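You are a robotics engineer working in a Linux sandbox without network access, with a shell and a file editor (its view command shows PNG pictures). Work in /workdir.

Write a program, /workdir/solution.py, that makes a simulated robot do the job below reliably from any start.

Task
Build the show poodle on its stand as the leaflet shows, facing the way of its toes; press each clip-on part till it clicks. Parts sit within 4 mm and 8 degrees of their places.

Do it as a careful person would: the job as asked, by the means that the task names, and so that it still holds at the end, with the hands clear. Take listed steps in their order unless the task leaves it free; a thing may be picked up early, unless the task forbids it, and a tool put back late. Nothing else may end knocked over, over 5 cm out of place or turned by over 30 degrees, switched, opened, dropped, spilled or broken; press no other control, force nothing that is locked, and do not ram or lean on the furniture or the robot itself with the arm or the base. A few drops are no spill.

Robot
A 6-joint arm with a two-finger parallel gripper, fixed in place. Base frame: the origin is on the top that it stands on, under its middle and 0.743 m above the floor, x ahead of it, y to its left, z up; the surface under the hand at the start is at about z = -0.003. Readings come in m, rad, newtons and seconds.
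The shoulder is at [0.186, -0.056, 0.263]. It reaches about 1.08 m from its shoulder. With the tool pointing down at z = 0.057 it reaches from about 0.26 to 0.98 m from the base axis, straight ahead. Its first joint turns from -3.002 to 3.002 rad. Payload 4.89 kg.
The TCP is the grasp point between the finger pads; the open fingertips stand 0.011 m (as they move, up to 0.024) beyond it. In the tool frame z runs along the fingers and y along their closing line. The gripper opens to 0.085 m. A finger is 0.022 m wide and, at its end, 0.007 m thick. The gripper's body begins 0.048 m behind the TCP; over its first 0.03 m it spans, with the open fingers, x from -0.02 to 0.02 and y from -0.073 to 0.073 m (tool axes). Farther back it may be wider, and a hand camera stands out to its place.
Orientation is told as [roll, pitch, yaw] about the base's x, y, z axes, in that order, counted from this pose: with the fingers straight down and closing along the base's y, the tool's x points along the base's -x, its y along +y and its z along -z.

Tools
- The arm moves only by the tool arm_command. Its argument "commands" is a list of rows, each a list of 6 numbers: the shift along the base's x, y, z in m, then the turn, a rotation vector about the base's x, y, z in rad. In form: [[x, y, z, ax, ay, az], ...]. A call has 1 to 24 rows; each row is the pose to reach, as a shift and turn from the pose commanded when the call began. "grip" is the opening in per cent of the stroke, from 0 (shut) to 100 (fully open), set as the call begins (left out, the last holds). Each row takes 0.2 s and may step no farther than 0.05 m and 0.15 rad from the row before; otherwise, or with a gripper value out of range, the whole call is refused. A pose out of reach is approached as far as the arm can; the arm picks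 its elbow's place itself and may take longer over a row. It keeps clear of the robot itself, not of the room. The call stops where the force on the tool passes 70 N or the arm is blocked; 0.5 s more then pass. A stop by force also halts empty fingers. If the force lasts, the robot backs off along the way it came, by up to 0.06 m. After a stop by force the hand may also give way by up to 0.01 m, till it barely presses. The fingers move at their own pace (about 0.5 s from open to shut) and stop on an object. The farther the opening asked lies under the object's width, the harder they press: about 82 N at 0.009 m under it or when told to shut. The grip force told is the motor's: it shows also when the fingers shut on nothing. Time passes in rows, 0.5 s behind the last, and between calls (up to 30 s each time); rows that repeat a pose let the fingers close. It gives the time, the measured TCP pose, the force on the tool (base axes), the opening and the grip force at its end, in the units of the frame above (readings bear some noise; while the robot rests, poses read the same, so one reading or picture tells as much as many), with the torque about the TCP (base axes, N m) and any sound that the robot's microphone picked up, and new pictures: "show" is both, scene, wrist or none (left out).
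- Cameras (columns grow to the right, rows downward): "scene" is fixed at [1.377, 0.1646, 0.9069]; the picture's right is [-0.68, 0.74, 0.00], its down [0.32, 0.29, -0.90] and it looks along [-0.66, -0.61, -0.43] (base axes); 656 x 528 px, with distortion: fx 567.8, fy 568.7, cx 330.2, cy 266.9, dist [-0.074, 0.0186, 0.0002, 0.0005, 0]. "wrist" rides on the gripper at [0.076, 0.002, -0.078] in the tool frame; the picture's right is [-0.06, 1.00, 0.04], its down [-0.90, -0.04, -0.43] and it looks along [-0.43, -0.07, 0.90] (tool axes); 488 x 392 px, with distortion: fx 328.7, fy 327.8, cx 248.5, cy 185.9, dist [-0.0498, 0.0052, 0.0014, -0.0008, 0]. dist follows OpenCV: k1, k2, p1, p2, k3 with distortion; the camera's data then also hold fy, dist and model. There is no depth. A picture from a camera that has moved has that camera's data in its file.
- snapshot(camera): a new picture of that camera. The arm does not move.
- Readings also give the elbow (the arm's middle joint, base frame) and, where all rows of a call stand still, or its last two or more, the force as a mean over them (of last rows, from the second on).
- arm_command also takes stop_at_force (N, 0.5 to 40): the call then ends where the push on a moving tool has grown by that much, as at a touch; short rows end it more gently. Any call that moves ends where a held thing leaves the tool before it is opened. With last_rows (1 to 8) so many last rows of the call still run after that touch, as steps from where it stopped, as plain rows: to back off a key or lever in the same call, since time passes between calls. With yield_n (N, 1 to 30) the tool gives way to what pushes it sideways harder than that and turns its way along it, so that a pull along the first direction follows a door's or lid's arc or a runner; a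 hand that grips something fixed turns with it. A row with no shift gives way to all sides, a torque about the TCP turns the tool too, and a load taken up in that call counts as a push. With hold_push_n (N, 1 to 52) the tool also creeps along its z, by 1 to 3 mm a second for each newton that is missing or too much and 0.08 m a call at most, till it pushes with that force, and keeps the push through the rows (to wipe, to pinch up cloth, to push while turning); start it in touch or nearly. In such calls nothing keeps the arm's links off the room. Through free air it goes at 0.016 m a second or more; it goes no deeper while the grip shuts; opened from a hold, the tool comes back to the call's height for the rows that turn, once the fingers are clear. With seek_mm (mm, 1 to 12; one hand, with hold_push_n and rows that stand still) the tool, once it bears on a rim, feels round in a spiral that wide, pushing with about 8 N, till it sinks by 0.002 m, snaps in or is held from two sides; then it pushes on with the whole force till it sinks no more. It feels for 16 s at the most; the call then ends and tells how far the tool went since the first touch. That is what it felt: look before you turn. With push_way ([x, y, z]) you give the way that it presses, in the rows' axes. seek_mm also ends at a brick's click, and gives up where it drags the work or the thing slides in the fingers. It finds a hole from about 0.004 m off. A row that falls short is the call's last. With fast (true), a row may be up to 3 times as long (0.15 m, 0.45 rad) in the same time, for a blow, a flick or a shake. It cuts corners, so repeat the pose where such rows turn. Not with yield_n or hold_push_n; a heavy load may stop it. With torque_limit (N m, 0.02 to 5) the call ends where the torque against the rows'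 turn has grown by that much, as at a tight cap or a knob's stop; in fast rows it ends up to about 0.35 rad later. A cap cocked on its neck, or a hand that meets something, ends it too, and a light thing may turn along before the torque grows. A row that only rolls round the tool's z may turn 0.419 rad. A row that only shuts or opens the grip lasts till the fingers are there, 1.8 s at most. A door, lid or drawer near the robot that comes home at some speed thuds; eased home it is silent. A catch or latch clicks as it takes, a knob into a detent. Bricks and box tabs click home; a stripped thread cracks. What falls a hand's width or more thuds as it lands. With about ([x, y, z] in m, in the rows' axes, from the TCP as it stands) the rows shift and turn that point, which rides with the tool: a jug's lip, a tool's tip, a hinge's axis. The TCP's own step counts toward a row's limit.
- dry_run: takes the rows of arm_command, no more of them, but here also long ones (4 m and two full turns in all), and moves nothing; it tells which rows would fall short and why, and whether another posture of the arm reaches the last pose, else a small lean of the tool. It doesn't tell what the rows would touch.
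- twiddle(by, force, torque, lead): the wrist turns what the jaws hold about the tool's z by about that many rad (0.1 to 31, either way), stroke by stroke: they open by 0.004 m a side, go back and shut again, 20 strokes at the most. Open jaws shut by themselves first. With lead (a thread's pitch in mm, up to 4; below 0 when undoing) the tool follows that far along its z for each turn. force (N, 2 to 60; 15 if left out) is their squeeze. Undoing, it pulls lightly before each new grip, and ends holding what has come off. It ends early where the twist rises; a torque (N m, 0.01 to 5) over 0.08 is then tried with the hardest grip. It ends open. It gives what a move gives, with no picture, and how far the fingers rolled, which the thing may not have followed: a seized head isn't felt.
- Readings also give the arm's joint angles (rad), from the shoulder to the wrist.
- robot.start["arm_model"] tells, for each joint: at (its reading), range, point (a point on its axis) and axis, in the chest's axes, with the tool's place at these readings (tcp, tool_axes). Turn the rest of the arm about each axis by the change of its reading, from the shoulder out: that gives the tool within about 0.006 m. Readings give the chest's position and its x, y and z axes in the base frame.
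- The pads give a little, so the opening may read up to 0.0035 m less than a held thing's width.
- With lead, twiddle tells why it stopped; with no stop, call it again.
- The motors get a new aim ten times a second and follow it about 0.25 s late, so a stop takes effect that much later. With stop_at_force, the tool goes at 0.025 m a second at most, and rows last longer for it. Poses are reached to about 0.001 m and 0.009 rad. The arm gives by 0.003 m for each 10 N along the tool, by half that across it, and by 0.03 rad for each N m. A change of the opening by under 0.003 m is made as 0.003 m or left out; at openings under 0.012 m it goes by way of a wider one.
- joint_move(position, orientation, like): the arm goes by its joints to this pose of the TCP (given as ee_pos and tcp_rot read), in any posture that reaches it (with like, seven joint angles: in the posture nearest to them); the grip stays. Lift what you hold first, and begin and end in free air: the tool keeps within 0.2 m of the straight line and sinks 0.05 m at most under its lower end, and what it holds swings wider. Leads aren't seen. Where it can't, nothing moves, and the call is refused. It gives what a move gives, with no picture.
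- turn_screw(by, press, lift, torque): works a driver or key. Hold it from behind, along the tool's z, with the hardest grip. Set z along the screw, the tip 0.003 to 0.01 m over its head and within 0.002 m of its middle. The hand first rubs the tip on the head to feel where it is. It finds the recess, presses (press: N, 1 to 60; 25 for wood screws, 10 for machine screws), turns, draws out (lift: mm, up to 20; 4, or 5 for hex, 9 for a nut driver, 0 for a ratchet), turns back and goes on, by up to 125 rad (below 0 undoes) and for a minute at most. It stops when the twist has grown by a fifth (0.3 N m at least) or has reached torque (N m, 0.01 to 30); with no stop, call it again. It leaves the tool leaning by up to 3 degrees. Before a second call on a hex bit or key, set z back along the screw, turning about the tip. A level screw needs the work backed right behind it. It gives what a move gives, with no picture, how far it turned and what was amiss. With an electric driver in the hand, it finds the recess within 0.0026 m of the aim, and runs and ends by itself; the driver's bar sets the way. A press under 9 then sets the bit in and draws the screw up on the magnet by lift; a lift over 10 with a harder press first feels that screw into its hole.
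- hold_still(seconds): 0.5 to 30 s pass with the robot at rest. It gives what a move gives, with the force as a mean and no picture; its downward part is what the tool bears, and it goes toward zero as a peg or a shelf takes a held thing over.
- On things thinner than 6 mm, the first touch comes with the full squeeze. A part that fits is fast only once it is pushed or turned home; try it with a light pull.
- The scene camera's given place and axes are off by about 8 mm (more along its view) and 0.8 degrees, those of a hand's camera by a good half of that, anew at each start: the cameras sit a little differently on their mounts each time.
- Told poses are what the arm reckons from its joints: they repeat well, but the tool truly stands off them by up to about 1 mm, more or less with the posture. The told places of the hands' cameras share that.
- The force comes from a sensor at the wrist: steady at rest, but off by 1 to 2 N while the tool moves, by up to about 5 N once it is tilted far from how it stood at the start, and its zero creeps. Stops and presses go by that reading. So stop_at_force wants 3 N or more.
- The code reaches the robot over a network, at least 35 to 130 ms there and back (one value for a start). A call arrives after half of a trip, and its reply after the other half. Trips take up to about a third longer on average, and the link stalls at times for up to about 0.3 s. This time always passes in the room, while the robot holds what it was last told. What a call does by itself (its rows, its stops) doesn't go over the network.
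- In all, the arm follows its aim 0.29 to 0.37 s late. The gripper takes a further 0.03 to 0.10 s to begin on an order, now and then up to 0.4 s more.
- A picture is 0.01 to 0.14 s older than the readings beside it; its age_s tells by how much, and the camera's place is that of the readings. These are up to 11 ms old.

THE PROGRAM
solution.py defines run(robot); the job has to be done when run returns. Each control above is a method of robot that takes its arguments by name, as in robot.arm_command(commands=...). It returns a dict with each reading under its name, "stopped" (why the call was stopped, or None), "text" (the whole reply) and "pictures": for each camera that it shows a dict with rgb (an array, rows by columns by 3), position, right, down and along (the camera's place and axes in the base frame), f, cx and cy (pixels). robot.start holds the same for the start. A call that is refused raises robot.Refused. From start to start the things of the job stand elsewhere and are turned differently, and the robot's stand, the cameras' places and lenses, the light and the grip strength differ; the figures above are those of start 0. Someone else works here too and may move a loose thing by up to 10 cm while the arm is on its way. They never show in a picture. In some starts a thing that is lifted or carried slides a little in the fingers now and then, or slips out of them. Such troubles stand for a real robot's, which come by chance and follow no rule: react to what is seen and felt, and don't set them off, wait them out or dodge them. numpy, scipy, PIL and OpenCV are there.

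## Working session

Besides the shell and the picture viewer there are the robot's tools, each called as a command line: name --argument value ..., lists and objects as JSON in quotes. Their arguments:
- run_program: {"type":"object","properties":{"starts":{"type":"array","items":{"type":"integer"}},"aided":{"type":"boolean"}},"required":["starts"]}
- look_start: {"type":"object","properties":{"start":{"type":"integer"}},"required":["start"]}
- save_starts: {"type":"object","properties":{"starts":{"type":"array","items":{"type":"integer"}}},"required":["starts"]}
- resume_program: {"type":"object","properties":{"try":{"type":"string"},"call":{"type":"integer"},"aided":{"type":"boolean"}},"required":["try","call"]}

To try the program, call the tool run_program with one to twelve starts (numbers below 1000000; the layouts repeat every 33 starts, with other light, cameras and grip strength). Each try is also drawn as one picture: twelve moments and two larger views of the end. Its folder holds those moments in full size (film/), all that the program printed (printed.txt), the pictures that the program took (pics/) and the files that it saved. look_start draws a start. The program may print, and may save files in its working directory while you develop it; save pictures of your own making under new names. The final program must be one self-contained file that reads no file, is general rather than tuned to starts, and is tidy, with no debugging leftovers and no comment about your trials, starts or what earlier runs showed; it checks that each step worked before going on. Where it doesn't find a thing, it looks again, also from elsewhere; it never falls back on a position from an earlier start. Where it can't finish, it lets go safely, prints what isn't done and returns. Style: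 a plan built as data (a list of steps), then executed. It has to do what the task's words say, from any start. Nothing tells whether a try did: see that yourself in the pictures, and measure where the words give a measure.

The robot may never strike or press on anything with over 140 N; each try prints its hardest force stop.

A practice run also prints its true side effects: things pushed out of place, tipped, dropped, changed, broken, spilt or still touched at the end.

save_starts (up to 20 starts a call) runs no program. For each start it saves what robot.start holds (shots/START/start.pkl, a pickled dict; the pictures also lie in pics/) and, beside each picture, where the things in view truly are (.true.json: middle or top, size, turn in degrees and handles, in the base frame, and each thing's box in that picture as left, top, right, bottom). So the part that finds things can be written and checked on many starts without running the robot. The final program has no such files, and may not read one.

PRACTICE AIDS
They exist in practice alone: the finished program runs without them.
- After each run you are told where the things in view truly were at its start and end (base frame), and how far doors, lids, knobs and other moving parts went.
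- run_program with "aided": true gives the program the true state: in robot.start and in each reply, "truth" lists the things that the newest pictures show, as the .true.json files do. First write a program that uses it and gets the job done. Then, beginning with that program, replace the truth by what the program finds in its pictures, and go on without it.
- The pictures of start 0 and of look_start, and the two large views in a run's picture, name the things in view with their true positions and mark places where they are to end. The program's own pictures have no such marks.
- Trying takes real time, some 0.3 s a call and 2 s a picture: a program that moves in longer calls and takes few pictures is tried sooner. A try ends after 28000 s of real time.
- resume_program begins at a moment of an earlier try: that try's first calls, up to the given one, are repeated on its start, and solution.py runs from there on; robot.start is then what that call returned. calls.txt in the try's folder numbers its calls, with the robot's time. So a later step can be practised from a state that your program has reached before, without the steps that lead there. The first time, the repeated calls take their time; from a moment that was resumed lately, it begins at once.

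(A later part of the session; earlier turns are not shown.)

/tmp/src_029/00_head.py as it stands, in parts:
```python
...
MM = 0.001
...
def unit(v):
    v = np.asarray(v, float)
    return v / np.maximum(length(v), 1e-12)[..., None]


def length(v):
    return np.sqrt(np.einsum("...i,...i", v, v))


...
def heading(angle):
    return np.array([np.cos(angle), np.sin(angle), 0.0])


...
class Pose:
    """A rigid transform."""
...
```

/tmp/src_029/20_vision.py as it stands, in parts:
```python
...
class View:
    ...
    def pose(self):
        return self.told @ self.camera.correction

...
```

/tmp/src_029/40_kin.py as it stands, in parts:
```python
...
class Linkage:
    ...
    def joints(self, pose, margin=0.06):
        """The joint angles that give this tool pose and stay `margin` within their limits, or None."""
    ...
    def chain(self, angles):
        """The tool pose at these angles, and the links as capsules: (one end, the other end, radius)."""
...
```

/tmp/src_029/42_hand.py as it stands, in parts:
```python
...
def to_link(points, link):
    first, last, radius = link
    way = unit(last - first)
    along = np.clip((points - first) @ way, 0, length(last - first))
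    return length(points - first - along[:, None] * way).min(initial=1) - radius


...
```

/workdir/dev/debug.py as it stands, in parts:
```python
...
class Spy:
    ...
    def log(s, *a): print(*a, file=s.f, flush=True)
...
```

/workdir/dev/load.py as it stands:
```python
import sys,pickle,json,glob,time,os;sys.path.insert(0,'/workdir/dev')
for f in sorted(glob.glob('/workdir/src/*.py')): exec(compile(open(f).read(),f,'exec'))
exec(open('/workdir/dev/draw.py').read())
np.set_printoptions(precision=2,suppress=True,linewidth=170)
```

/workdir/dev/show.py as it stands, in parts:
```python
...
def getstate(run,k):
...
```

```bash
cd /workdir && grep -n -B3 -A2 leant runs/029_start14/trace.txt | cut -c1-210; cat > /tmp/l7.py <<'E'
__name__='x'; exec(open('/workdir/dev/show.py').read())
import re
out=[]
for d in sorted(glob.glob('/workdir/runs/0[12][19]_start*')):
    run=d.split('/')[-1]
    if run<'019' or not os.path.exists(d+'/state0.pkl'): continue
    T={int(m[1]):(np.array(m[2].split(),float),'leant' in l) for l in open(d+'/trace.txt') for m in [re.match(r'  #(\d+) t.*-> \[(.*?)\]',l)] if m}
    b=getstate(run,0); pics,fits=pickle.load(open(d+'/log.pkl','rb')); P=b.room.leaflet.cloud; P=P[P[:,2]>0.1]
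    for p in pics:
        if p['who'][-2]!='pick': continue
        b.arm.reading=p['reading']; ns=[n for n in range(p['n']+1,p['n']+4) if n in T]
        if not ns: continue
        n=min(ns,key=lambda n:T[n][0][2]); j=b.arm.linkage.joints(Pose(T[n][0]*MM,b.arm.pose.R),0)
        if j is None: continue
        links=b.arm.linkage.chain(j)[1]; a,c,_=links[0]; u=unit(c-a); s=heading(j[0]+np.pi/2)
        D=[round(float(to_link(P,l))*1e3) for l in links]
        if min(D)<14 or any(T[n][1] for n in ns):
            q=(P[length(P-c).argmin()]-c)@np.c_[u,s,np.cross(u,s)]*1e3
            print(run,n,'CONTACT' if any(T[n][1] for n in ns) else 'free',D,q.round(),flush=True)
E
python3 /tmp/l7.py
```

```text
434-  #355 pic pick
435- grasp w35.1 o53.8 m-33.0 tilt16 slant87 2
436-  #356 t614 10 [  9.8  -2.9 -32.3] {'stop_at_force': 6} -> [ 238.7 -930.1   26.9] F [0.1, -0.1, 0.6] gap 54.1/0 
437:  #357 t615 2 [-0.3 -0.3 -0. ]  -> [ 238.7 -930.5   27.4] F [0.8, -0.3, -0.2] gap 54.1/0 {'the upper arm leant on something, up to 10 N': ''}
438:  #358 t616 2 [-0.3  0.1 -0.5]  -> [ 238.4 -930.4   26.4] F [-0.1, 0.0, 0.5] gap 54.1/0 {'the upper arm leant on something, up to 10 N': ''}
439-  #359 t618 2 [ 0.  -0.   0.5]  -> [ 238.6 -930.2   27.3] F [0.6, 0.5, -1.0] gap 54.1/0 
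440-  #360 t619 3 [0. 0. 0.] {'grip': 28.3} -> [ 238.5 -930.2   27.5] F [-0.1, -0.1, -0.4] gap 36.4/69 
--
674-  #551 t942 13 [  9.2  -6.6 -86.3]  -> [ 266.8 -896.3   46.3] F [0.5, 0.1, 0.8] gap 43.7/0 
675-  #552 pic pick
676- grasp w23.0 o43.5 m-27.3 tilt23 slant92 2
677:  #553 t944 7 [  8.8   0.4 -21.2] {'stop_at_force': 6} -> [ 275.5 -896.5   25. ] F [0.1, 0.0, 0.6] gap 43.7/0 {'the upper arm leant on something, up to 5 N': ''}
678-  #554 t945 2 [0.1 0.6 0.1]  -> [ 276.  -896.    25.4] F [-0.8, 0.5, 0.3] gap 43.7/0 
679-  #555 t946 2 [-0.4  0.1 -0.3]  -> [ 275.8 -895.9   24.6] F [0.2, 0.2, 0.4] gap 43.7/0 
019_start1 838 free [243, 25, 355, 13, 33, 137, 94] [-324. -192. -228.]
019_start1 1141 free [217, 22, 296, 10, 30, 121, 157] [-268. -191. -194.]
019_start28 220 free [37, 11, 158, 29, 34, 49, 143] [-137.  -62. -191.]
019_start28 446 free [27, 10, 74, 158, 178, 216, 240] [ -47. -129.  -83.]
019_start28 1120 free [175, 20, 333, 8, 28, 123, 110] [-350. -183. -140.]
019_start29 238 free [12, 23, 96, 130, 150, 228, 295] [ -91. -134.  -83.]
019_start29 307 free [30, 12, 184, 15, 27, 66, 80] [-168.  -52. -205.]
019_start29 525 free [21, 1, 148, 43, 60, 93, 164] [-134.  -70. -179.]
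019_start29 800 free [155, 20, 326, 8, 28, 104, 112] [-354. -130. -166.]
019_start3 289 free [129, 19, 123, 11, 31, 141, 99] [ -49. -171. -109.]
019_start3 464 free [121, 17, 113, 13, 33, 140, 137] [ -49. -170.  -91.]
019_start4 74 free [197, 25, 317, 13, 33, 129, 120] [-314. -120. -222.]
019_start4 195 free [158, 7, 233, -5, 15, 125, 136] [-222. -142. -181.]
019_start4 392 free [60, 10, 104, 18, 17, 40, 117] [ -80.  -62. -160.]
019_start4 398 free [146, 20, 230, 8, 28, 139, 141] [-221. -115. -194.]
019_start4 997 free [210, 11, 297, 7, 27, 100, 95] [-276. -180. -195.]
019_start4 1156 free [235, 22, 344, 10, 30, 132, 82] [-317. -192. -218.]
019_start7 497 free [143, 25, 186, 13, 33, 145, 105] [-145. -150. -173.]
021_start2 532 free [247, 23, 359, 11, 31, 133, 98] [-327. -179. -243.]
021_start25 157 free [85, 12, 84, 24, 44, 145, 148] [ -43. -142.  -82.]
021_start25 272 CONTACT [10, 52, -8, 64, 28, 29, 120] [ -7. -36. -69.]
021_start25 396 free [148, 22, 167, 10, 30, 142, 140] [-125. -161. -150.]
021_start25 1009 free [273, 19, 380, 7, 27, 85, 48] [-330. -160. -287.]
021_start3 227 free [190, 22, 212, 10, 30, 142, 84] [-158. -166. -191.]
021_start3 297 free [127, 18, 121, 11, 31, 140, 99] [ -48. -171. -106.]
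021_start3 509 free [123, 14, 115, 8, 28, 136, 131] [ -49. -174.  -90.]
021_start4 186 free [65, 5, 82, 60, 80, 157, 227] [ -46. -142.  -76.]
021_start4 320 free [53, 6, 86, 27, 33, 58, 129] [ -60.  -68. -146.]
021_start4 387 free [41, 13, 62, 48, 56, 75, 83] [ -43.  -66. -125.]
021_start4 419 free [59, 3, 77, 54, 74, 143, 154] [ -49. -119. -100.]
021_start5 281 free [156, 23, 223, 11, 31, 145, 98] [-157. -190. -186.]
021_start5 452 free [109, 6, 146, 17, 22, 50, 115] [ -89. -108. -186.]
021_start5 788 free [225, 20, 368, 8, 28, 144, 94] [-356. -217. -179.]
021_start6 794 free [98, 11, 137, 23, 43, 129, 93] [ -96. -130. -154.]
021_start6 876 free [81, 0, 125, 6, 16, 54, 67] [ -88.  -84. -173.]
021_start8 469 free [167, 19, 213, 7, 27, 135, 122] [-200. -122. -185.]
021_start9 533 free [34, 7, 73, 72, 92, 155, 226] [ -61. -111.  -97.]
029_start10 226 free [86, 8, 95, 29, 49, 135, 204] [ -45. -155.  -82.]
029_start10 269 free [93, 8, 111, 22, 42, 134, 148] [ -62. -144. -120.]
029_start10 422 free [27, 31, 16, 34, 10, 14, 113] [-16. -48. -89.]
029_start12 278 free [171, 22, 157, 10, 30, 145, 74] [ -70. -188. -137.]
029_start14 236 free [17, 87, 4, 112, 11, 11, 64] [-20.  -9. -87.]
029_start14 358 CONTACT [34, 12, 6, 19, 5, 19, 112] [  0. -72. -57.]
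029_start14 509 free [148, 25, 157, 13, 33, 148, 96] [-108. -149. -158.]
029_start14 555 CONTACT [36, 6, 8, 14, 6, 24, 105] [  1. -76. -56.]
029_start15 236 free [38, 13, 50, 29, 31, 54, 61] [ -38.  -58. -117.]
029_start15 264 free [214, 23, 261, 11, 31, 131, 192] [-220. -192. -188.]
029_start15 449 free [71, 11, 82, 31, 51, 144, 100] [ -57. -132.  -88.]
029_start15 783 free [271, 22, 358, 10, 30, 148, 149] [-302. -219. -242.]
029_start15 847 free [263, 23, 375, 11, 31, 105, 71] [-334. -176. -265.]
029_start16 470 free [68, 13, 137, 43, 63, 137, 126] [-105. -120. -155.]
029_start16 1042 free [221, 25, 367, 13, 33, 149, 103] [-360. -206. -184.]
029_start17 284 free [37, 12, 69, 35, 35, 48, 122] [ -56.  -51. -135.]
029_start17 431 free [103, 22, 159, 11, 31, 142, 123] [-131. -119. -169.]
029_start17 547 free [259, 23, 386, 11, 31, 150, 107] [-352. -209. -234.]
029_start19 333 free [98, 21, 167, 10, 30, 137, 161] [-125. -155. -156.]
029_start19 470 free [61, 10, 92, 85, 105, 166, 188] [ -55. -137.  -99.]
029_start19 902 free [193, 23, 327, 11, 31, 132, 105] [-330. -170. -181.]
029_start21 66 free [210, 21, 340, 9, 29, 119, 96] [-334. -157. -213.]
029_start21 280 free [19, 12, 62, 97, 117, 168, 173] [ -52.  -95. -100.]
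029_start21 448 free [27, 11, 73, 86, 106, 165, 183] [ -60. -108. -100.]
029_start23 308 free [86, 10, 60, 26, 23, 44, 102] [ -10. -105. -101.]
029_start23 414 free [139, 9, 136, 12, 32, 132, 69] [ -45. -188. -109.]
```

```bash
cd /workdir && wc -l src/*.py && cat src/40_kin.py
```

```text
   100 src/00_head.py
    46 src/10_solids.py
   163 src/15_parts.py
   234 src/20_vision.py
    55 src/30_mats.py
   226 src/32_find.py
    77 src/40_kin.py
    46 src/42_hand.py
   118 src/44_room.py
   243 src/46_arm.py
   240 src/50_survey.py
   535 src/60_build.py
  2083 total
# ----------------------------------------------------------------------------------- the arm

class Linkage:
    """The arm's geometry, in the posture with the elbow up and the wrist outward."""

    UPPER, FORE, SIDE, WRIST, TOOL = 0.425, 0.392, 0.134, 0.100, 0.242
    GIRTH = 0.153  # the wrist stays this far from the shoulder and its column

    def __init__(self, start):
        model = start["arm_model"]
        self.base = np.add(start["chest position"], model["point"][0])
        self.limits = np.delete(np.array(model["range"], float), 2, 0)
        self.limits[2, 0] = 0.19
        self.limits[4] = 0.24, np.pi - 0.24

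    def joints(self, pose, margin=0.06):
        """The joint angles that give this tool pose and stay `margin` within their limits, or None."""
        x, _, z = pose.R.T
        centre = pose.p - self.TOOL * z - self.base
        if length(centre[:2]) < self.SIDE + 0.02:
            return None
        pan = bearing(centre) - np.arcsin(self.SIDE / length(centre[:2]))
        out, side = heading(pan), heading(pan + np.pi / 2)
        pitch = np.arctan2(z @ out, z[2]) % (2 * np.pi) - np.pi / 2
        link = np.sin(pitch) * out + np.cos(pitch) * EZ
        far, high = (centre - self.WRIST * link) @ out, centre[2] - self.WRIST * link[2]
        cosine = (far ** 2 + high ** 2 - self.UPPER ** 2 - self.FORE ** 2) / (2 * self.UPPER * self.FORE)
        if abs(cosine) >= 1 or np.hypot(far, max(high, 0)) < self.GIRTH + 0.3 * margin:
            return None
        elbow = np.arccos(cosine)
        lift = np.arctan2(far, high) - np.arctan2(self.FORE * np.sin(elbow), self.UPPER + self.FORE * cosine)
        angles = np.array([pan, lift, elbow, lift + elbow + np.pi / 2 - pitch, np.arccos(np.clip(z @ side, -1, 1)),
                           np.arctan2(pose.R[:, 1] @ link, -x @ link)])
        return angles if np.minimum(angles - self.limits[:, 0], self.limits[:, 1] - angles).min() > margin else None

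    def chain(self, angles):
        """The tool pose at these angles, and the links as capsules: (one end, the other end, radius)."""
        pan, lift, elbow, bend, cant, roll = angles
        out, side = heading(pan), heading(pan + np.pi / 2)
        pitch = lift + elbow + np.pi / 2 - bend
        upper, fore, link, drop = (np.sin(a) * out + np.cos(a) * EZ for a in (lift, lift + elbow, pitch, pitch + np.pi / 2))
        knee = self.base + self.UPPER * upper
        wrist = knee + self.FORE * fore
        corner, hinge = wrist + self.SIDE * side, knee + 0.138 * side
        centre = corner + self.WRIST * link
        z = np.sin(cant) * drop + np.cos(cant) * side
        x = -np.cos(roll) * link - np.sin(roll) * np.cross(z, link)
        links = [(self.base + 0.138 * side, hinge, 0.055), (knee, wrist, 0.056), (hinge, hinge, 0.086), (wrist, wrist, 0.068),
                 (wrist, corner, 0.048), (corner, centre, 0.048), (centre, centre + 0.11 * z, 0.048)]
        return Pose(centre + self.TOOL * z, np.c_[x, np.cross(z, x), z]), links

    def sweep(self, first, last):
        """Tool poses from one set of joint angles to another."""
        count = int(np.ceil(max(np.abs((last - first) * [22, 20, 14, 8, 8, 7.5]).max(), 1)))
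        return [self.chain(first + (last - first) * (k + 1) / count)[0] for k in range(count)]


def rows_through(start, poses, step, spin=0.14):
    """Poses from `start` through `poses`, at most `step` and `spin` apart."""
    path = []
    for pose in poses:
        count = int(np.ceil(max(length(pose.p - start.p) / step, length(rotvec_of(pose.R @ start.R.T)) / spin, 1)))
        path += [start.towards(pose, (k + 1) / count) for k in range(count)]
        start = pose
    return path


def as_commands(start, poses):
    """Rows for these poses; their turns count on past half a circle."""
    rows, before = [], np.zeros(3)
    for pose in poses:
        short = rotvec_of(pose.R @ start.R.T)
        before = min(short, short - 2 * np.pi * unit(short), key=lambda rotvec: length(rotvec - before))
        rows.append(np.r_[pose.p - start.p, before].tolist())
    return rows
```

```bash
cd /workdir && cat src/60_build.py | head -520
```

```text
# ----------------------------------------------------------------------------------- building

# A step puts a part on `seat` (mm, in the frame of the part `carrier`). It meets its pin `entry` mm
# above the seat, and is clear of everything `clear` mm above it.
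Step = namedtuple("Step", "kind carrier seat entry clear")

PLAN = [
    *[Step(CUFF, STAND, (x, y, 32.5), 49.5, 49.5) for x, y in FEET],
    *[Step(HIND_LEG, STAND, (x, y, 60.5), 21.5, 21.5) for x, y in FEET[:2]],
    *[Step(FORELEG, STAND, (x, y, 60.5), 21.5, 21.5) for x, y in FEET[2:]],
    Step(BODY, STAND, (0, 0, 122.5), 12.5, 12.5),
    Step(NECK, BODY, (58, 0, 57.5), 58, 58),
    Step(MANE, BODY, (58, 0, 57.5), 42, 58),
    Step(COLLAR, BODY, (58, 0, 79.5), 20, 36),
    Step(HEAD, BODY, (58, 0, 99.5), 16, 16),
    *[Step(EAR, HEAD, (0, y, 2.6), 18, 40) for y in (36, -36)],
    Step(TOPKNOT, HEAD, (0, 0, 39.8), 12.2, 12.2),
    Step(TAIL, BODY, (-68, 0, 57.5), 13, 13),
    Step(POMPOM, TAIL, (0, 0, 36), 11, 11),
]
CARRIERS = {step.carrier for step in PLAN}

# stages: how often the part must be put down before it can be fitted; swivel: how the shutting fingers move it.
Grasp = namedtuple("Grasp", "merit tool width opening stages swivel")
MAX_SLANT = np.radians(33)  # between the fingers and a part's axis, for fitting it
CLIP_FORCE, SEAT_FORCE = 58.0, 7.0
MAX_SLIP = 4.5 * MM  # a part that has slid farther in the fingers is put down and taken anew


def jaw_frames(thing):
    """Tool axes for taking the thing, each with the point to take it at and a handicap."""
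    kind, axis = thing.kind, thing.axis
    point = thing.world(kind.grip * EZ)
    if kind.jaws and axis[2] > 0.8:
        lines = [(thing.pose.R @ turn(roll * EX) @ heading(np.radians(jaw)), point, 6 * abs(roll))
                 for jaw in kind.jaws for roll in (0, 0.25, -0.25, 0.5, -0.5)]
    elif kind.jaws:
        ahead = thing.pose.R[:, 0]
        lines = [np.cos(roll) * heading(bearing(ahead) + angle) + np.sin(roll) * EZ
                 for angle in np.arange(24) * np.pi / 12 for roll in (0, 0.2, -0.2, 0.4, -0.4, 0.55, -0.55, 0.7, -0.7)]
        lines = [(line, point, abs(line[2])) for line in lines if abs(line @ ahead) < np.cos(np.radians(kind.jaws[0] - 6))]
    elif abs(axis[2]) > 0.8:
        lines = [(line, point + kind.aside * np.cross(line, axis), 0)
                 for line in (thing.pose.R @ heading(angle) for angle in np.arange(24) * np.pi / 12)]
    else:
        level = unit(np.cross(axis, EZ))
        lines = [(side * turn(roll * axis) @ level, point + offset * MM * axis, 5 * abs(roll) + 0.7 * abs(offset) ** 0.5)
                 for side in (1, -1) for roll in (0, 0.2, -0.2, 0.4, -0.4)
                 for offset in (0, 6, -6, -26, -38) if offset * MM > -0.9 * kind.grip]
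        lines += [(side * axis, thing.centre + offset * MM * level, 2 + 0.3 * abs(offset))
                  for side in (1, -1) for offset in (0, 3.5, -3.5, 7, -7)]
    for line, place, handicap in lines:
        down = -axis if axis[2] > 0.8 else unit(line * line[2] - EZ)
        for pitch in np.radians([0, 12, -12, 20, -20, 25, -25, 31, -31, 38, -38, 46, -46, 53, -53, 61, -61]):
            z = turn(pitch * line) @ unit(down - line * (down @ line))
            yield np.c_[np.cross(line, z), line, z], place, handicap


def grasps(lying, arm, yaw=0.0):
    """Ways to take a thing, the best first: with room round the fingers, and fit to set it upright.

    With `yaw`, the fingers come askew; unless the thing is soft, they turn it by that much as they shut.
    """
    kind, obstacles, found = lying.kind, arm.room.obstacles(lying), []
    pivot = lying.world(kind.grip * EZ)
    askew = Pose(pivot, turn(yaw * EZ)) @ Pose(-pivot)
    swivel = Pose() if kind.soft else askew
    thing, faced = lying.at(swivel @ lying.pose), lying.at(askew @ lying.pose)
    cloud, before = thing.cloud, lying.cloud
    if yaw and not kind.soft and thing.contains(obstacles.points, -MM).any():
        return []
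    for R, point, handicap in jaw_frames(faced):
        if yaw and abs(R[:, 1] @ faced.axis) > 0.5:
            continue
        slant, local = angle_between(R[:, 2], -thing.axis), (cloud - point) @ R
        handicap += (8 * abs(yaw) + 1.5 * angle_between(R[:, 2], -EZ) ** 2 + 3 * min(slant, MAX_SLANT)
                     + 1.5 * min(slant, 1.4) ** 2 + 10 * max(slant - (1.2 if kind.rights_itself else 2), 0))
        for depth in MM * np.array([9, 6, 3.5, 1.5]):
            low, high = pinched(local, depth)
            width = min(high - low, STROKE)
            tool = Pose(point + R[:, 2] * (depth - tip_reach(width)), R)
            effort = arm.effort(tool)
            if effort == np.inf:
                break
            lift = max(1.2 * MM - obstacles.above(tool, width, obstacles.floor)[0], 0) / max(-R[2, 2], 0.1)
            if lift > 3 * MM or width > STROKE - 0.005 or (kind.jaws and abs(low + high) > 3 * MM):
                continue
            tool, depth = backed_off(tool, lift), depth - lift
            pads, rest = obstacles.above(thing.pose.inverse() @ tool, width + 0.01, lambda points: 0)
            can_stand = pads > 0.5 * MM and rest > 4 * MM
            stages = 0 if slant < MAX_SLANT and can_stand else 1 if can_stand else 2
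            merit = -handicap - 5 * stages - 0.1 * (9 - depth / MM) - 0.4 * max(3.5 - depth / MM, 0) - 0.15 * effort
            found.append(Grasp(merit, tool, width, None, stages, swivel))
    rated = []
    for grasp in sorted(found, key=lambda grasp: -grasp.merit):
        if len(rated) > 40 and grasp.merit + 8 < max(other.merit for other in rated) - 3:
            break
        shut = obstacles.to_hand(grasp.tool, grasp.width)
        if shut < -4 * MM:
            continue
        back = backed_off(grasp.tool, 0.03)
        span = 2 * np.abs(pinched(grasp.tool.inverse()(before), tip_reach(grasp.width))).max()
        spare, opening = max((min(arm.clearance(grasp.tool, gap, obstacles), arm.clearance(back, gap, obstacles),
                                  obstacles.to_points(grasp.tool, gap, before), shut, 4 * MM), gap)
                             for gap in np.minimum(span + MM * np.array([16, 10, 6]), STROKE))
        if spare > -4 * MM:
            rated.append(grasp._replace(opening=opening, merit=grasp.merit + 2 * spare / MM + 4 * min(spare / MM, 0)))
    return sorted(rated, key=lambda grasp: -grasp.merit)


def shoves(thing, arm):
    """Ways to push a hemmed-in thing into the open with the shut fingers: (first tool pose, shift)."""
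    obstacles, cloud = arm.room.obstacles(thing), thing.cloud
    leans = [np.zeros(3)] + [lean * heading(angle) for lean in (0.3, 0.6, 0.9) for angle in np.arange(8) * np.pi / 4]
    for least, shift in itertools.product((0, -2 * MM), arm.room.escapes(thing)):
        way = unit(shift)
        behind = np.r_[thing.centre[:2], cloud[:, 2].min()] + way * (((cloud - thing.centre) @ way).min() - 0.015)
        places = [behind + aside * MM * np.cross(EZ, way) + share * np.ptp(cloud[:, 2]) * EZ
                  for aside in (0, 7, -7) for share in (0.3, 0.65)]
        for place, lean, yaw in itertools.product(places, leans, bearing(way) + np.arange(4) * np.pi / 2):
            tool = backed_off(Pose(place, turn(lean) @ turn(yaw * EZ) @ TOOL_DOWN), tip_reach(0))
            if all(arm.clearance(tool.shifted(share * shift), 0, obstacles) > least for share in (0, 0.6, 1.1)):
                yield tool, shift + 0.005 * way
                break


def backed_off(tool, distance):
    return tool.shifted(-distance * tool.R[:, 2])


def skew(thing, pose):
    """The angle by which a part is off a pose; a round part may be turned any way about its axis."""
    return length(rotvec_of(thing.pose.R @ pose.R.T)) if thing.kind.jaws else angle_between(thing.axis, pose.R[:, 2])


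class Builder:
    """Carries out the steps."""

    def __init__(self, robot):
        self.room = Room()
        self.arm = Arm(robot, self.room)
        self.lookout = Lookout(self.arm, self.room)
        self.failed_grasps, self.unclicked = [], []

    def overshadowed(self, steps):
        """A loose part that would be hard to take once the model has grown beside it, or None."""
        room, stand = self.room, self.room.built[0]

        def merit(thing):
            return next((grasp.merit for grasp in self.best_grasps(thing)), -np.inf)

        late = [step.kind for step in steps if step.carrier is not STAND]
        near = [thing for thing in room.loose if thing.kind in late and length(thing.centre - stand.centre) < 0.22]
        for step in steps:
            room.built.append(Thing(step.kind, room.seat(step), room.scale))
        merits = [merit(thing) for thing in near]
        room.built = [stand]
        return next((thing for thing, later in zip(near, merits) if later < -10 and merit(thing) > later + 3), None)

    def make_room(self, steps):
        """Puts such parts aside while they can still be taken."""
        for _ in range(8):
            try:
                if self.arm.load:
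                    self.set_down()
                self.lookout.find_missing()
                thing = self.overshadowed(steps)
                if thing is None:
                    return
                views = self.lookout.measure(thing)
                if views:
                    self.pick(thing, views)
            except Dropped as dropped:
                self.room.missing.append(dropped.thing)
            except Trouble:
                continue

    def carry_out(self, step):
        """Takes a part, stands it up if need be, fits it and checks it; tries again where that goes wrong."""
        arm, reason = self.arm, "it could not be brought to its place"
        for _ in range(15):
            clicks = arm.clicks
            try:
                try:
                    if arm.load:
                        self.set_down()
                    self.pick(*self.choose(step.kind), step)
                    thing = self.fit(step)
                except Dropped as dropped:
                    reason, thing = dropped, dropped.thing
                    arm.grip(arm.gap + 0.03)
                    arm.follow([backed_off(arm.pose, 0.05)], 0.01)
                if thing and self.confirm(step, thing, clicks):
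                    return
            except Trouble as trouble:
                reason = trouble
        raise Trouble(f"{step.kind.name}: {reason}")

    def choose(self, kind):
        """A loose part of this kind, freshly measured, with its pictures."""
        for _ in range(6):
            self.lookout.find_missing()
            parts = [thing for thing in self.room.loose if thing.kind is kind] or self.lookout.find_any(kind)
            if not parts:
                break
            thing = min(parts, key=self.awkwardness)
            views = self.lookout.measure(thing)
            if views:
                return thing, views
        raise Lost(f"no {kind.name} was found")

    def awkwardness(self, thing):
        space = self.room.obstacles(thing).tree.query(thing.cloud)[0].min()
        return length(thing.centre) - 10 * min(space, 0.03) - (thing.axis[2] > 0.9) - 10 * thing.centre[2]

    def best_grasps(self, thing, step=None):
        """The grasps in order of merit; those that failed before, or do not suit the step, drop back."""
        options, yaws = [], [0]
        if abs(thing.axis[2]) < 0.3 and not thing.kind.jaws:
            yaws += [side * yaw for yaw in np.arange(0.25, 1.3 if thing.kind.soft else 0.8, 0.25) for side in (1, -1)]
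        for yaw in yaws:
            if all(grasp.merit < -9 - 8 * abs(yaw) for grasp in options):
                options += [grasp._replace(merit=grasp.merit - 10 * sum(
                    length(tool.p - grasp.tool.p) < 5 * MM and np.abs(np.diag(tool.R.T @ grasp.tool.R)).min() > 0.96
                    for tool in self.failed_grasps)) for grasp in grasps(thing, self.arm, yaw)[:150]]
        while options:
            options.sort(key=lambda grasp: grasp.merit)
            grasp = options.pop()
            load = thing.at(grasp.tool.inverse() @ thing.pose)
            if step and not grasp.stages and not self.seatings(step, load, grasp.width, 12):
                options.append(grasp._replace(merit=grasp.merit - 5, stages=1))
            else:
                yield grasp

    def shove(self, thing):
        """Pushes a hemmed-in part into the open; tells whether there was a way to."""
        arm = self.arm
        for tool, shift in itertools.islice(shoves(thing, arm), 10):
            if arm.travel(backed_off(tool, 0.035), 0):
                reached = arm.feel_to(tool, 0.004, 4)
                if reached:
                    arm.follow([tool.shifted(shift)], 0.004, stop_at_force=3)
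                arm.shift(-0.04 * tool.R[:, 2])
                if reached:
                    self.failed_grasps.clear()
                    self.room.lose(thing)
                    return True
        return False

    def pick(self, thing, views, step=None):
        arm = self.arm
        if sum(length(tool.p - thing.centre) < 0.05 for tool in self.failed_grasps) > 2 and self.shove(thing):
            raise Trouble("it lay too close to something")
        for grasp in itertools.islice(self.best_grasps(thing, step), 60):
            rise = max(-grasp.tool.inverse()(thing.cloud)[:, 2].min() + tip_reach(grasp.opening), 0)
            ready = backed_off(grasp.tool, min(rise, 0.045) + 0.012)
            if arm.travel(ready, grasp.opening):
                break
        else:
            self.shove(thing)
            raise Trouble("there is no way to take it")
        view, seen, others = arm.picture(), thing.at(thing.pose), self.room.besides(thing)
        adjust([seen], views + [view], ties(2 * MM, 0.03), others, (4, 2.5, 2))
        if agreement(seen, [view], others) < 0.45:
            raise Trouble("it has moved")
        goal = grasp.tool.shifted(seen.centre - thing.centre)
        thing.pose = seen.pose
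        if not self.close_on(thing, grasp, goal):
            self.failed_grasps.append(goal)
            arm.grip(grasp.opening)
            arm.follow([ready], 0.01)
            raise Trouble("the fingers did not get hold of it")
        self.failed_grasps.clear()
        self.room.loose.remove(thing)
        arm.load = thing.at(arm.pose.inverse() @ grasp.swivel @ thing.pose)
        arm.load.nudge(-EY * np.mean(pinched(arm.load.cloud, tip_reach(arm.gap))))
        arm.follow([arm.pose.shifted(0.016 * EZ)], 0.006)
        arm.follow(arm.linkage.sweep(arm.joints, arm.raised(arm.pose, arm.pose.p[2] + 0.02)), 0.015)
        self.check_load()

    def check_load(self, rise=0.0):
        """Measures the held part and gives the picture; if it has slid, the hand rises and the try is given up."""
        view = self.arm.picture()
        if self.lookout.measure_load(view) > MAX_SLIP:
            self.arm.shift(rise * EZ)
            raise Trouble("it slid in the fingers")
        return view

    def close_on(self, thing, grasp, goal):
        """Brings the open fingers round the part and shuts them; tells whether they hold it."""
        arm = self.arm
        if not (arm.feel_to(goal, 0.004, 6) and arm.settle(goal, 0.8 * MM)):
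            return False
        arm.grip(grasp.width - 0.011)
        if thing.kind.soft and arm.reading["grasp_force"] < 9:
            arm.grip(grasp.width - 0.0145)
        return -4 < (grasp.width - arm.gap) / MM < (14 if thing.kind.soft else 6) and arm.reading["grasp_force"] > 5

    def let_go(self, opening):
        """Opens the fingers and draws the hand back from the part; gives the part."""
        arm = self.arm
        thing, arm.load = arm.load.at(arm.held.pose), None
        arm.grip(opening)
        arm.follow([backed_off(arm.pose, 0.048)], 0.01)
        return thing

    def placings(self, load, gap, poses, rise):
        """Those of a held part's poses that leave room for the hand: (pose, opening), the best first."""
        arm, obstacles, rated = self.arm, self.room.obstacles(), []
        opening = min(max(gap, np.ptp(pinched(load.cloud, tip_reach(gap)))) + 0.01, STROKE)
        for pose in poses:
            tool = pose @ load.pose.inverse()
            effort = max(arm.effort(tool), arm.effort(tool.shifted(rise * EZ)), arm.effort(backed_off(tool, 0.05)))
            spare = min(obstacles.to_hand(tool, gap), 8 * MM) if effort < np.inf else 0
            for at in (tool, tool.shifted(rise * EZ), backed_off(tool, 0.025), backed_off(tool, 0.05)):
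                if spare > 0:
                    spare = min(spare, arm.clearance(at, opening, obstacles))
            if spare > 0:
                rated.append((spare / MM - 0.4 * effort, pose, opening))
        return [entry[1:] for entry in best_first(rated)]

    def seatings(self, step, load, gap, turns):
        yaws = [0] if step.kind.jaws else np.arange(turns) * 2 * np.pi / turns
        seat = self.room.seat(step) @ Pose(R=np.eye(3) if step.kind.jaws else turn(-EZ * bearing(load.pose.R[1])))
        return self.placings(load, gap, [seat @ Pose(R=turn(yaw * EZ)) for yaw in yaws], step.clear * MM * load.scale + 0.015)

    def resting_poses(self, lean, drop):
        """Free places for the held part with its axis at this lean, `drop` over the ground: (pose, opening)."""
        arm, load = self.arm, self.arm.load
        aslant = abs(float(load.axis[1]))
        for level in [np.cross(load.axis, EY)] * (aslant < 0.97) + [EZ - load.axis[2] * load.axis] * (aslant > 0.2):
            up = np.cos(lean) * load.axis - np.sin(lean) * unit(level) * np.copysign(1, level[2])
            rest = load.at(Pose(R=swing(up, EZ) @ load.pose.R))
            rest.nudge(-np.r_[rest.centre[:2], rest.cloud[:, 2].min() - drop])
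            spots = self.room.free_spots(length(rest.cloud[:, :2]).max(), arm.pose.p, arm.linkage.base)
            rounds = ([Pose(spot, turn(yaw * EZ)) @ rest.pose for yaw in np.arange(16) * np.pi / 8] for spot in spots)
            best = (self.placings(load, arm.gap, poses, 0.025)[:8 if lean or load.kind.jaws else 3] for poses in rounds)
            yield from itertools.islice(itertools.chain.from_iterable(best), 10)

    def resting_places(self):
        """Where to put the held part down: as upright as the grasp allows, and where it can be taken well again."""
        load = self.arm.load
        leans = (0, 15, 28, 40, 52, 65, 75, 85, 100, 120, 150, 180) if load.kind.rights_itself else load.kind.leans
        for drop in (0, 0.004, 0.012):
            awkward = []
            for lean in np.radians(leans):
                for pose, opening in self.resting_poses(lean, drop):
                    if any(grasp.stages <= (lean > 0) for grasp in grasps(load.at(pose), self.arm)[:1]):
                        yield pose, opening
                    else:
                        awkward.append((pose, opening))
            yield from awkward

    def set_down(self):
        """Puts the held part on a free spot."""
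        arm = self.arm
        for pose, opening in itertools.islice(self.resting_places(), 15):
            above = pose.shifted(0.025 * EZ) @ arm.load.pose.inverse()
            if arm.travel(above):
                slip = self.lookout.measure_load(arm.picture())
                if MAX_SLIP < slip < np.inf:
                    raise Trouble("it slid in the fingers")
                tool = self.tool_for(pose) if pose.R[2, 2] > 0.99 else pose @ arm.load.pose.inverse()
                if arm.feel_to(tool.shifted(4 * MM * EZ), 0.004, 5) or slip == np.inf:
                    arm.follow([tool.shifted(-1.5 * MM * EZ)], 0.001, stop_at_force=3)
                    self.room.loose.append(self.let_go(opening))
                    return
                arm.follow([above], 0.01)
        raise Trouble("there is no place to put it down")

    def tool_for(self, seat):
        """The tool pose that brings the held part to the seat; a round part keeps its turn."""
        held = self.arm.held
        R = seat.R if held.kind.jaws else swing(held.axis, seat.R[:, 2]) @ held.pose.R
        return Pose(seat.p, R) @ self.arm.load.pose.inverse()

    def fit(self, step):
        """Sets the held part on its pin, pushes it home and gives it; None if this grasp does not allow that."""
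        arm = self.arm
        if angle_between(arm.load.axis, -EZ) > MAX_SLANT + 0.1:
            return None
        clear = step.clear * MM * self.room.scale + 0.015
        for pose, opening in self.seatings(step, arm.load, arm.gap, 36)[:8]:
            if arm.travel(pose.shifted(clear * EZ) @ arm.load.pose.inverse()):
                break
        else:
            return None
        for _ in range(3):
            home = self.align(step)
            idle = arm.force
            if self.thread(step, home, idle):
                arm.push(idle, CLIP_FORCE if step.kind.clips else SEAT_FORCE, home.p[2] - 0.007)
                arm.ease(idle)
                return self.let_go(opening)
            arm.follow([arm.pose.shifted((home.p[2] + clear - arm.pose.p[2]) * EZ)], 0.005)
        raise Trouble("it would not go onto its pin")

    def align(self, step):
        """Brings the held part's bore just over its pin, by sight; gives the tool's pose for the seated part."""
        arm, entry = self.arm, step.entry * MM * self.room.scale
        for height in (entry + 0.005, entry + 0.003):
            view = self.check_load(0.04)
            if not self.lookout.measure_model([view], [arm.held]):
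                arm.shift(0.04 * EZ)
                self.lookout.find_model()
                raise Trouble("the stand has moved")
            home = self.tool_for(self.room.seat(step))
            arm.settle(home.shifted(height * EZ), 0.5 * MM)
        return home

    def thread(self, step, home, idle):
        """Slides the held part down its pin, feeling for the bore if need be; tells whether it is on the pin."""
        arm, entry = self.arm, step.entry * MM * self.room.scale
        if not arm.feel_to(home.shifted((entry - 0.006) * EZ), 0.0015, 6) and arm.pose.p[2] - home.p[2] > entry - 0.0035:
            arm.rest(4, hold_push_n=8, seek_mm=4, push_way=[0, 0, -1])
        for tries_left in (2, 1, 0):
            arm.ease(idle)
            above = arm.pose.p[2] - home.p[2]
            if above < 0.007:
                return True
            if tries_left:
                arm.follow([arm.pose.shifted((0.002 - above) * EZ)], 0.003, stop_at_force=12)
        self.check_load(entry + 0.03)
        return above < entry - 0.003

    def confirm(self, step, thing, clicks):
        """Looks whether the part that left the hand sits in its place, and presses it if it has not clicked."""
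        room = self.room
        room.loose.append(thing)
        for presses_left in (2, 1, 0):
            if length((thing.pose.p - room.seat(step).p)[:2]) > 0.015 or not self.lookout.measure_seated(thing, step):
                room.lose(thing)
                return False
            seat = room.seat(step)
            off = thing.pose.p - seat.p
            if self.arm.clicks > clicks if step.kind.clips else length(off) < 0.003 and skew(thing, seat) < 0.1:
                break
            if not step.kind.clips or length(off[:2]) > 0.004 or angle_between(thing.axis, EZ) > 0.15:
                return False
            if presses_left:
                self.press_on(thing)
        else:
            self.unclicked.append(step.kind.name)
        yaw = bearing(thing.pose.R[:, 0]) if step.kind.jaws else 0
        thing.pose = Pose(thing.pose.p, turn(yaw * EZ)) if step.kind in CARRIERS else seat
        room.loose.remove(thing)
        room.built.append(thing)
        return True

    def come_down(self, place, yaws, gap, obstacles):
        """Lowers the open fingers round a place of the model, tips level with it; gives the idle force, or None."""
        arm = self.arm
        tools = [place @ Pose(tip_reach(0) * EZ, turn(yaw * EZ) @ TOOL_DOWN) for yaw in yaws]
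        rated = [(min(arm.clearance(tool, gap, obstacles), 0.01), tool) for tool in tools]
        for _, tool in best_first((spare - MM * arm.effort(tool), tool) for spare, tool in rated if spare > -MM):
            if arm.travel(tool.shifted(0.05 * EZ), gap):
                idle = arm.force
                arm.settle(tool.shifted(0.03 * EZ), 0.5 * MM)
                if arm.feel_to(tool, 0.004, 6):
                    return idle
                arm.shift(0.04 * EZ)
        return None

    def press_on(self, thing):
        """Presses on a seated part with the fingertips, shut round any pin on its top; tells whether it clicked."""
        arm, clicks = self.arm, self.arm.clicks
        top = Pose(thing.world((thing.pieces[0].points[:, 2].max() + 3 * MM) * EZ))
        idle = self.come_down(top, np.arange(16) * np.pi / 8, 0.016, self.room.obstacles(thing))
        if idle is not None:
            arm.grip(0)
            arm.push(idle, CLIP_FORCE, arm.pose.p[2] - 0.012)
            arm.ease(idle)
            arm.grip(0.016)
            arm.shift(0.04 * EZ)
        return arm.clicks > clicks

    def straighten_head(self):
        """Turns the head the way of the toes, by closing the fingers on its muzzle where that belongs."""
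        arm, room = self.arm, self.room
        head = room.head[0]
        muzzle = Pose(head.pose.p, room.built[0].pose.R) @ Pose(np.array([46, 0, 10]) * MM * room.scale)
        width = 0.022 * room.scale
        gap = min(width + 0.016 + 2.6 * abs(head.local(muzzle.p)[1]), STROKE)
        if self.come_down(muzzle, (0, np.pi), gap, room.obstacles()) is not None:
            arm.grip(width - 0.002)
            arm.grip(width + 0.016)
            arm.shift(0.06 * EZ)

    def inspect(self):
        """Looks the finished model over and straightens its head; gives what is still amiss."""
        room = self.room
        stand = room.built[0]
        for tries_left in (2, 1, 0):
            views = self.arm.look(stand.world(0.16 * EZ), 0.3, 4, (0.6, 0.9, 1.15), subject=stand)
            if not self.lookout.measure_model(views):
                self.lookout.find_model()
            elif tries_left and angle_between(room.head[0].pose.R[:, 0], stand.pose.R[:, 0]) > np.radians(2.5):
                self.straighten_head()
            else:
                break
        places, amiss = {STAND: stand}, [f"the {name} did not click" for name in self.unclicked]
        for step, thing in zip(PLAN, room.built[1:]):
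            place = places[step.kind] = thing.at(Pose(places[step.carrier].world(np.array(step.seat) * MM), stand.pose.R))
            adjust([thing], views, ties(2 * MM, 0.02), room.built)
            gain = agreement(thing, views, room.built) - agreement(place, views, room.besides(thing))
            if gain > 0.2 and (length(thing.centre - place.centre) > 4 * MM or skew(thing, place.pose) > np.radians(8)):
                amiss.append(f"the {step.kind.name} is out of place")
        return amiss

    def withdraw(self):
        """Puts down what the hand holds and takes the hand clear of the bench."""
        arm = self.arm
        with suppress(Trouble):
            if arm.load:
                self.set_down()
        with suppress(Trouble):
            if arm.load:
                arm.follow([arm.pose.shifted(-arm.pose.p[2] * EZ)], 0.005, stop_at_force=5)
                self.let_go(arm.gap + 0.02)
            arm.rise(Lookout.HEIGHT + 0.08)
```

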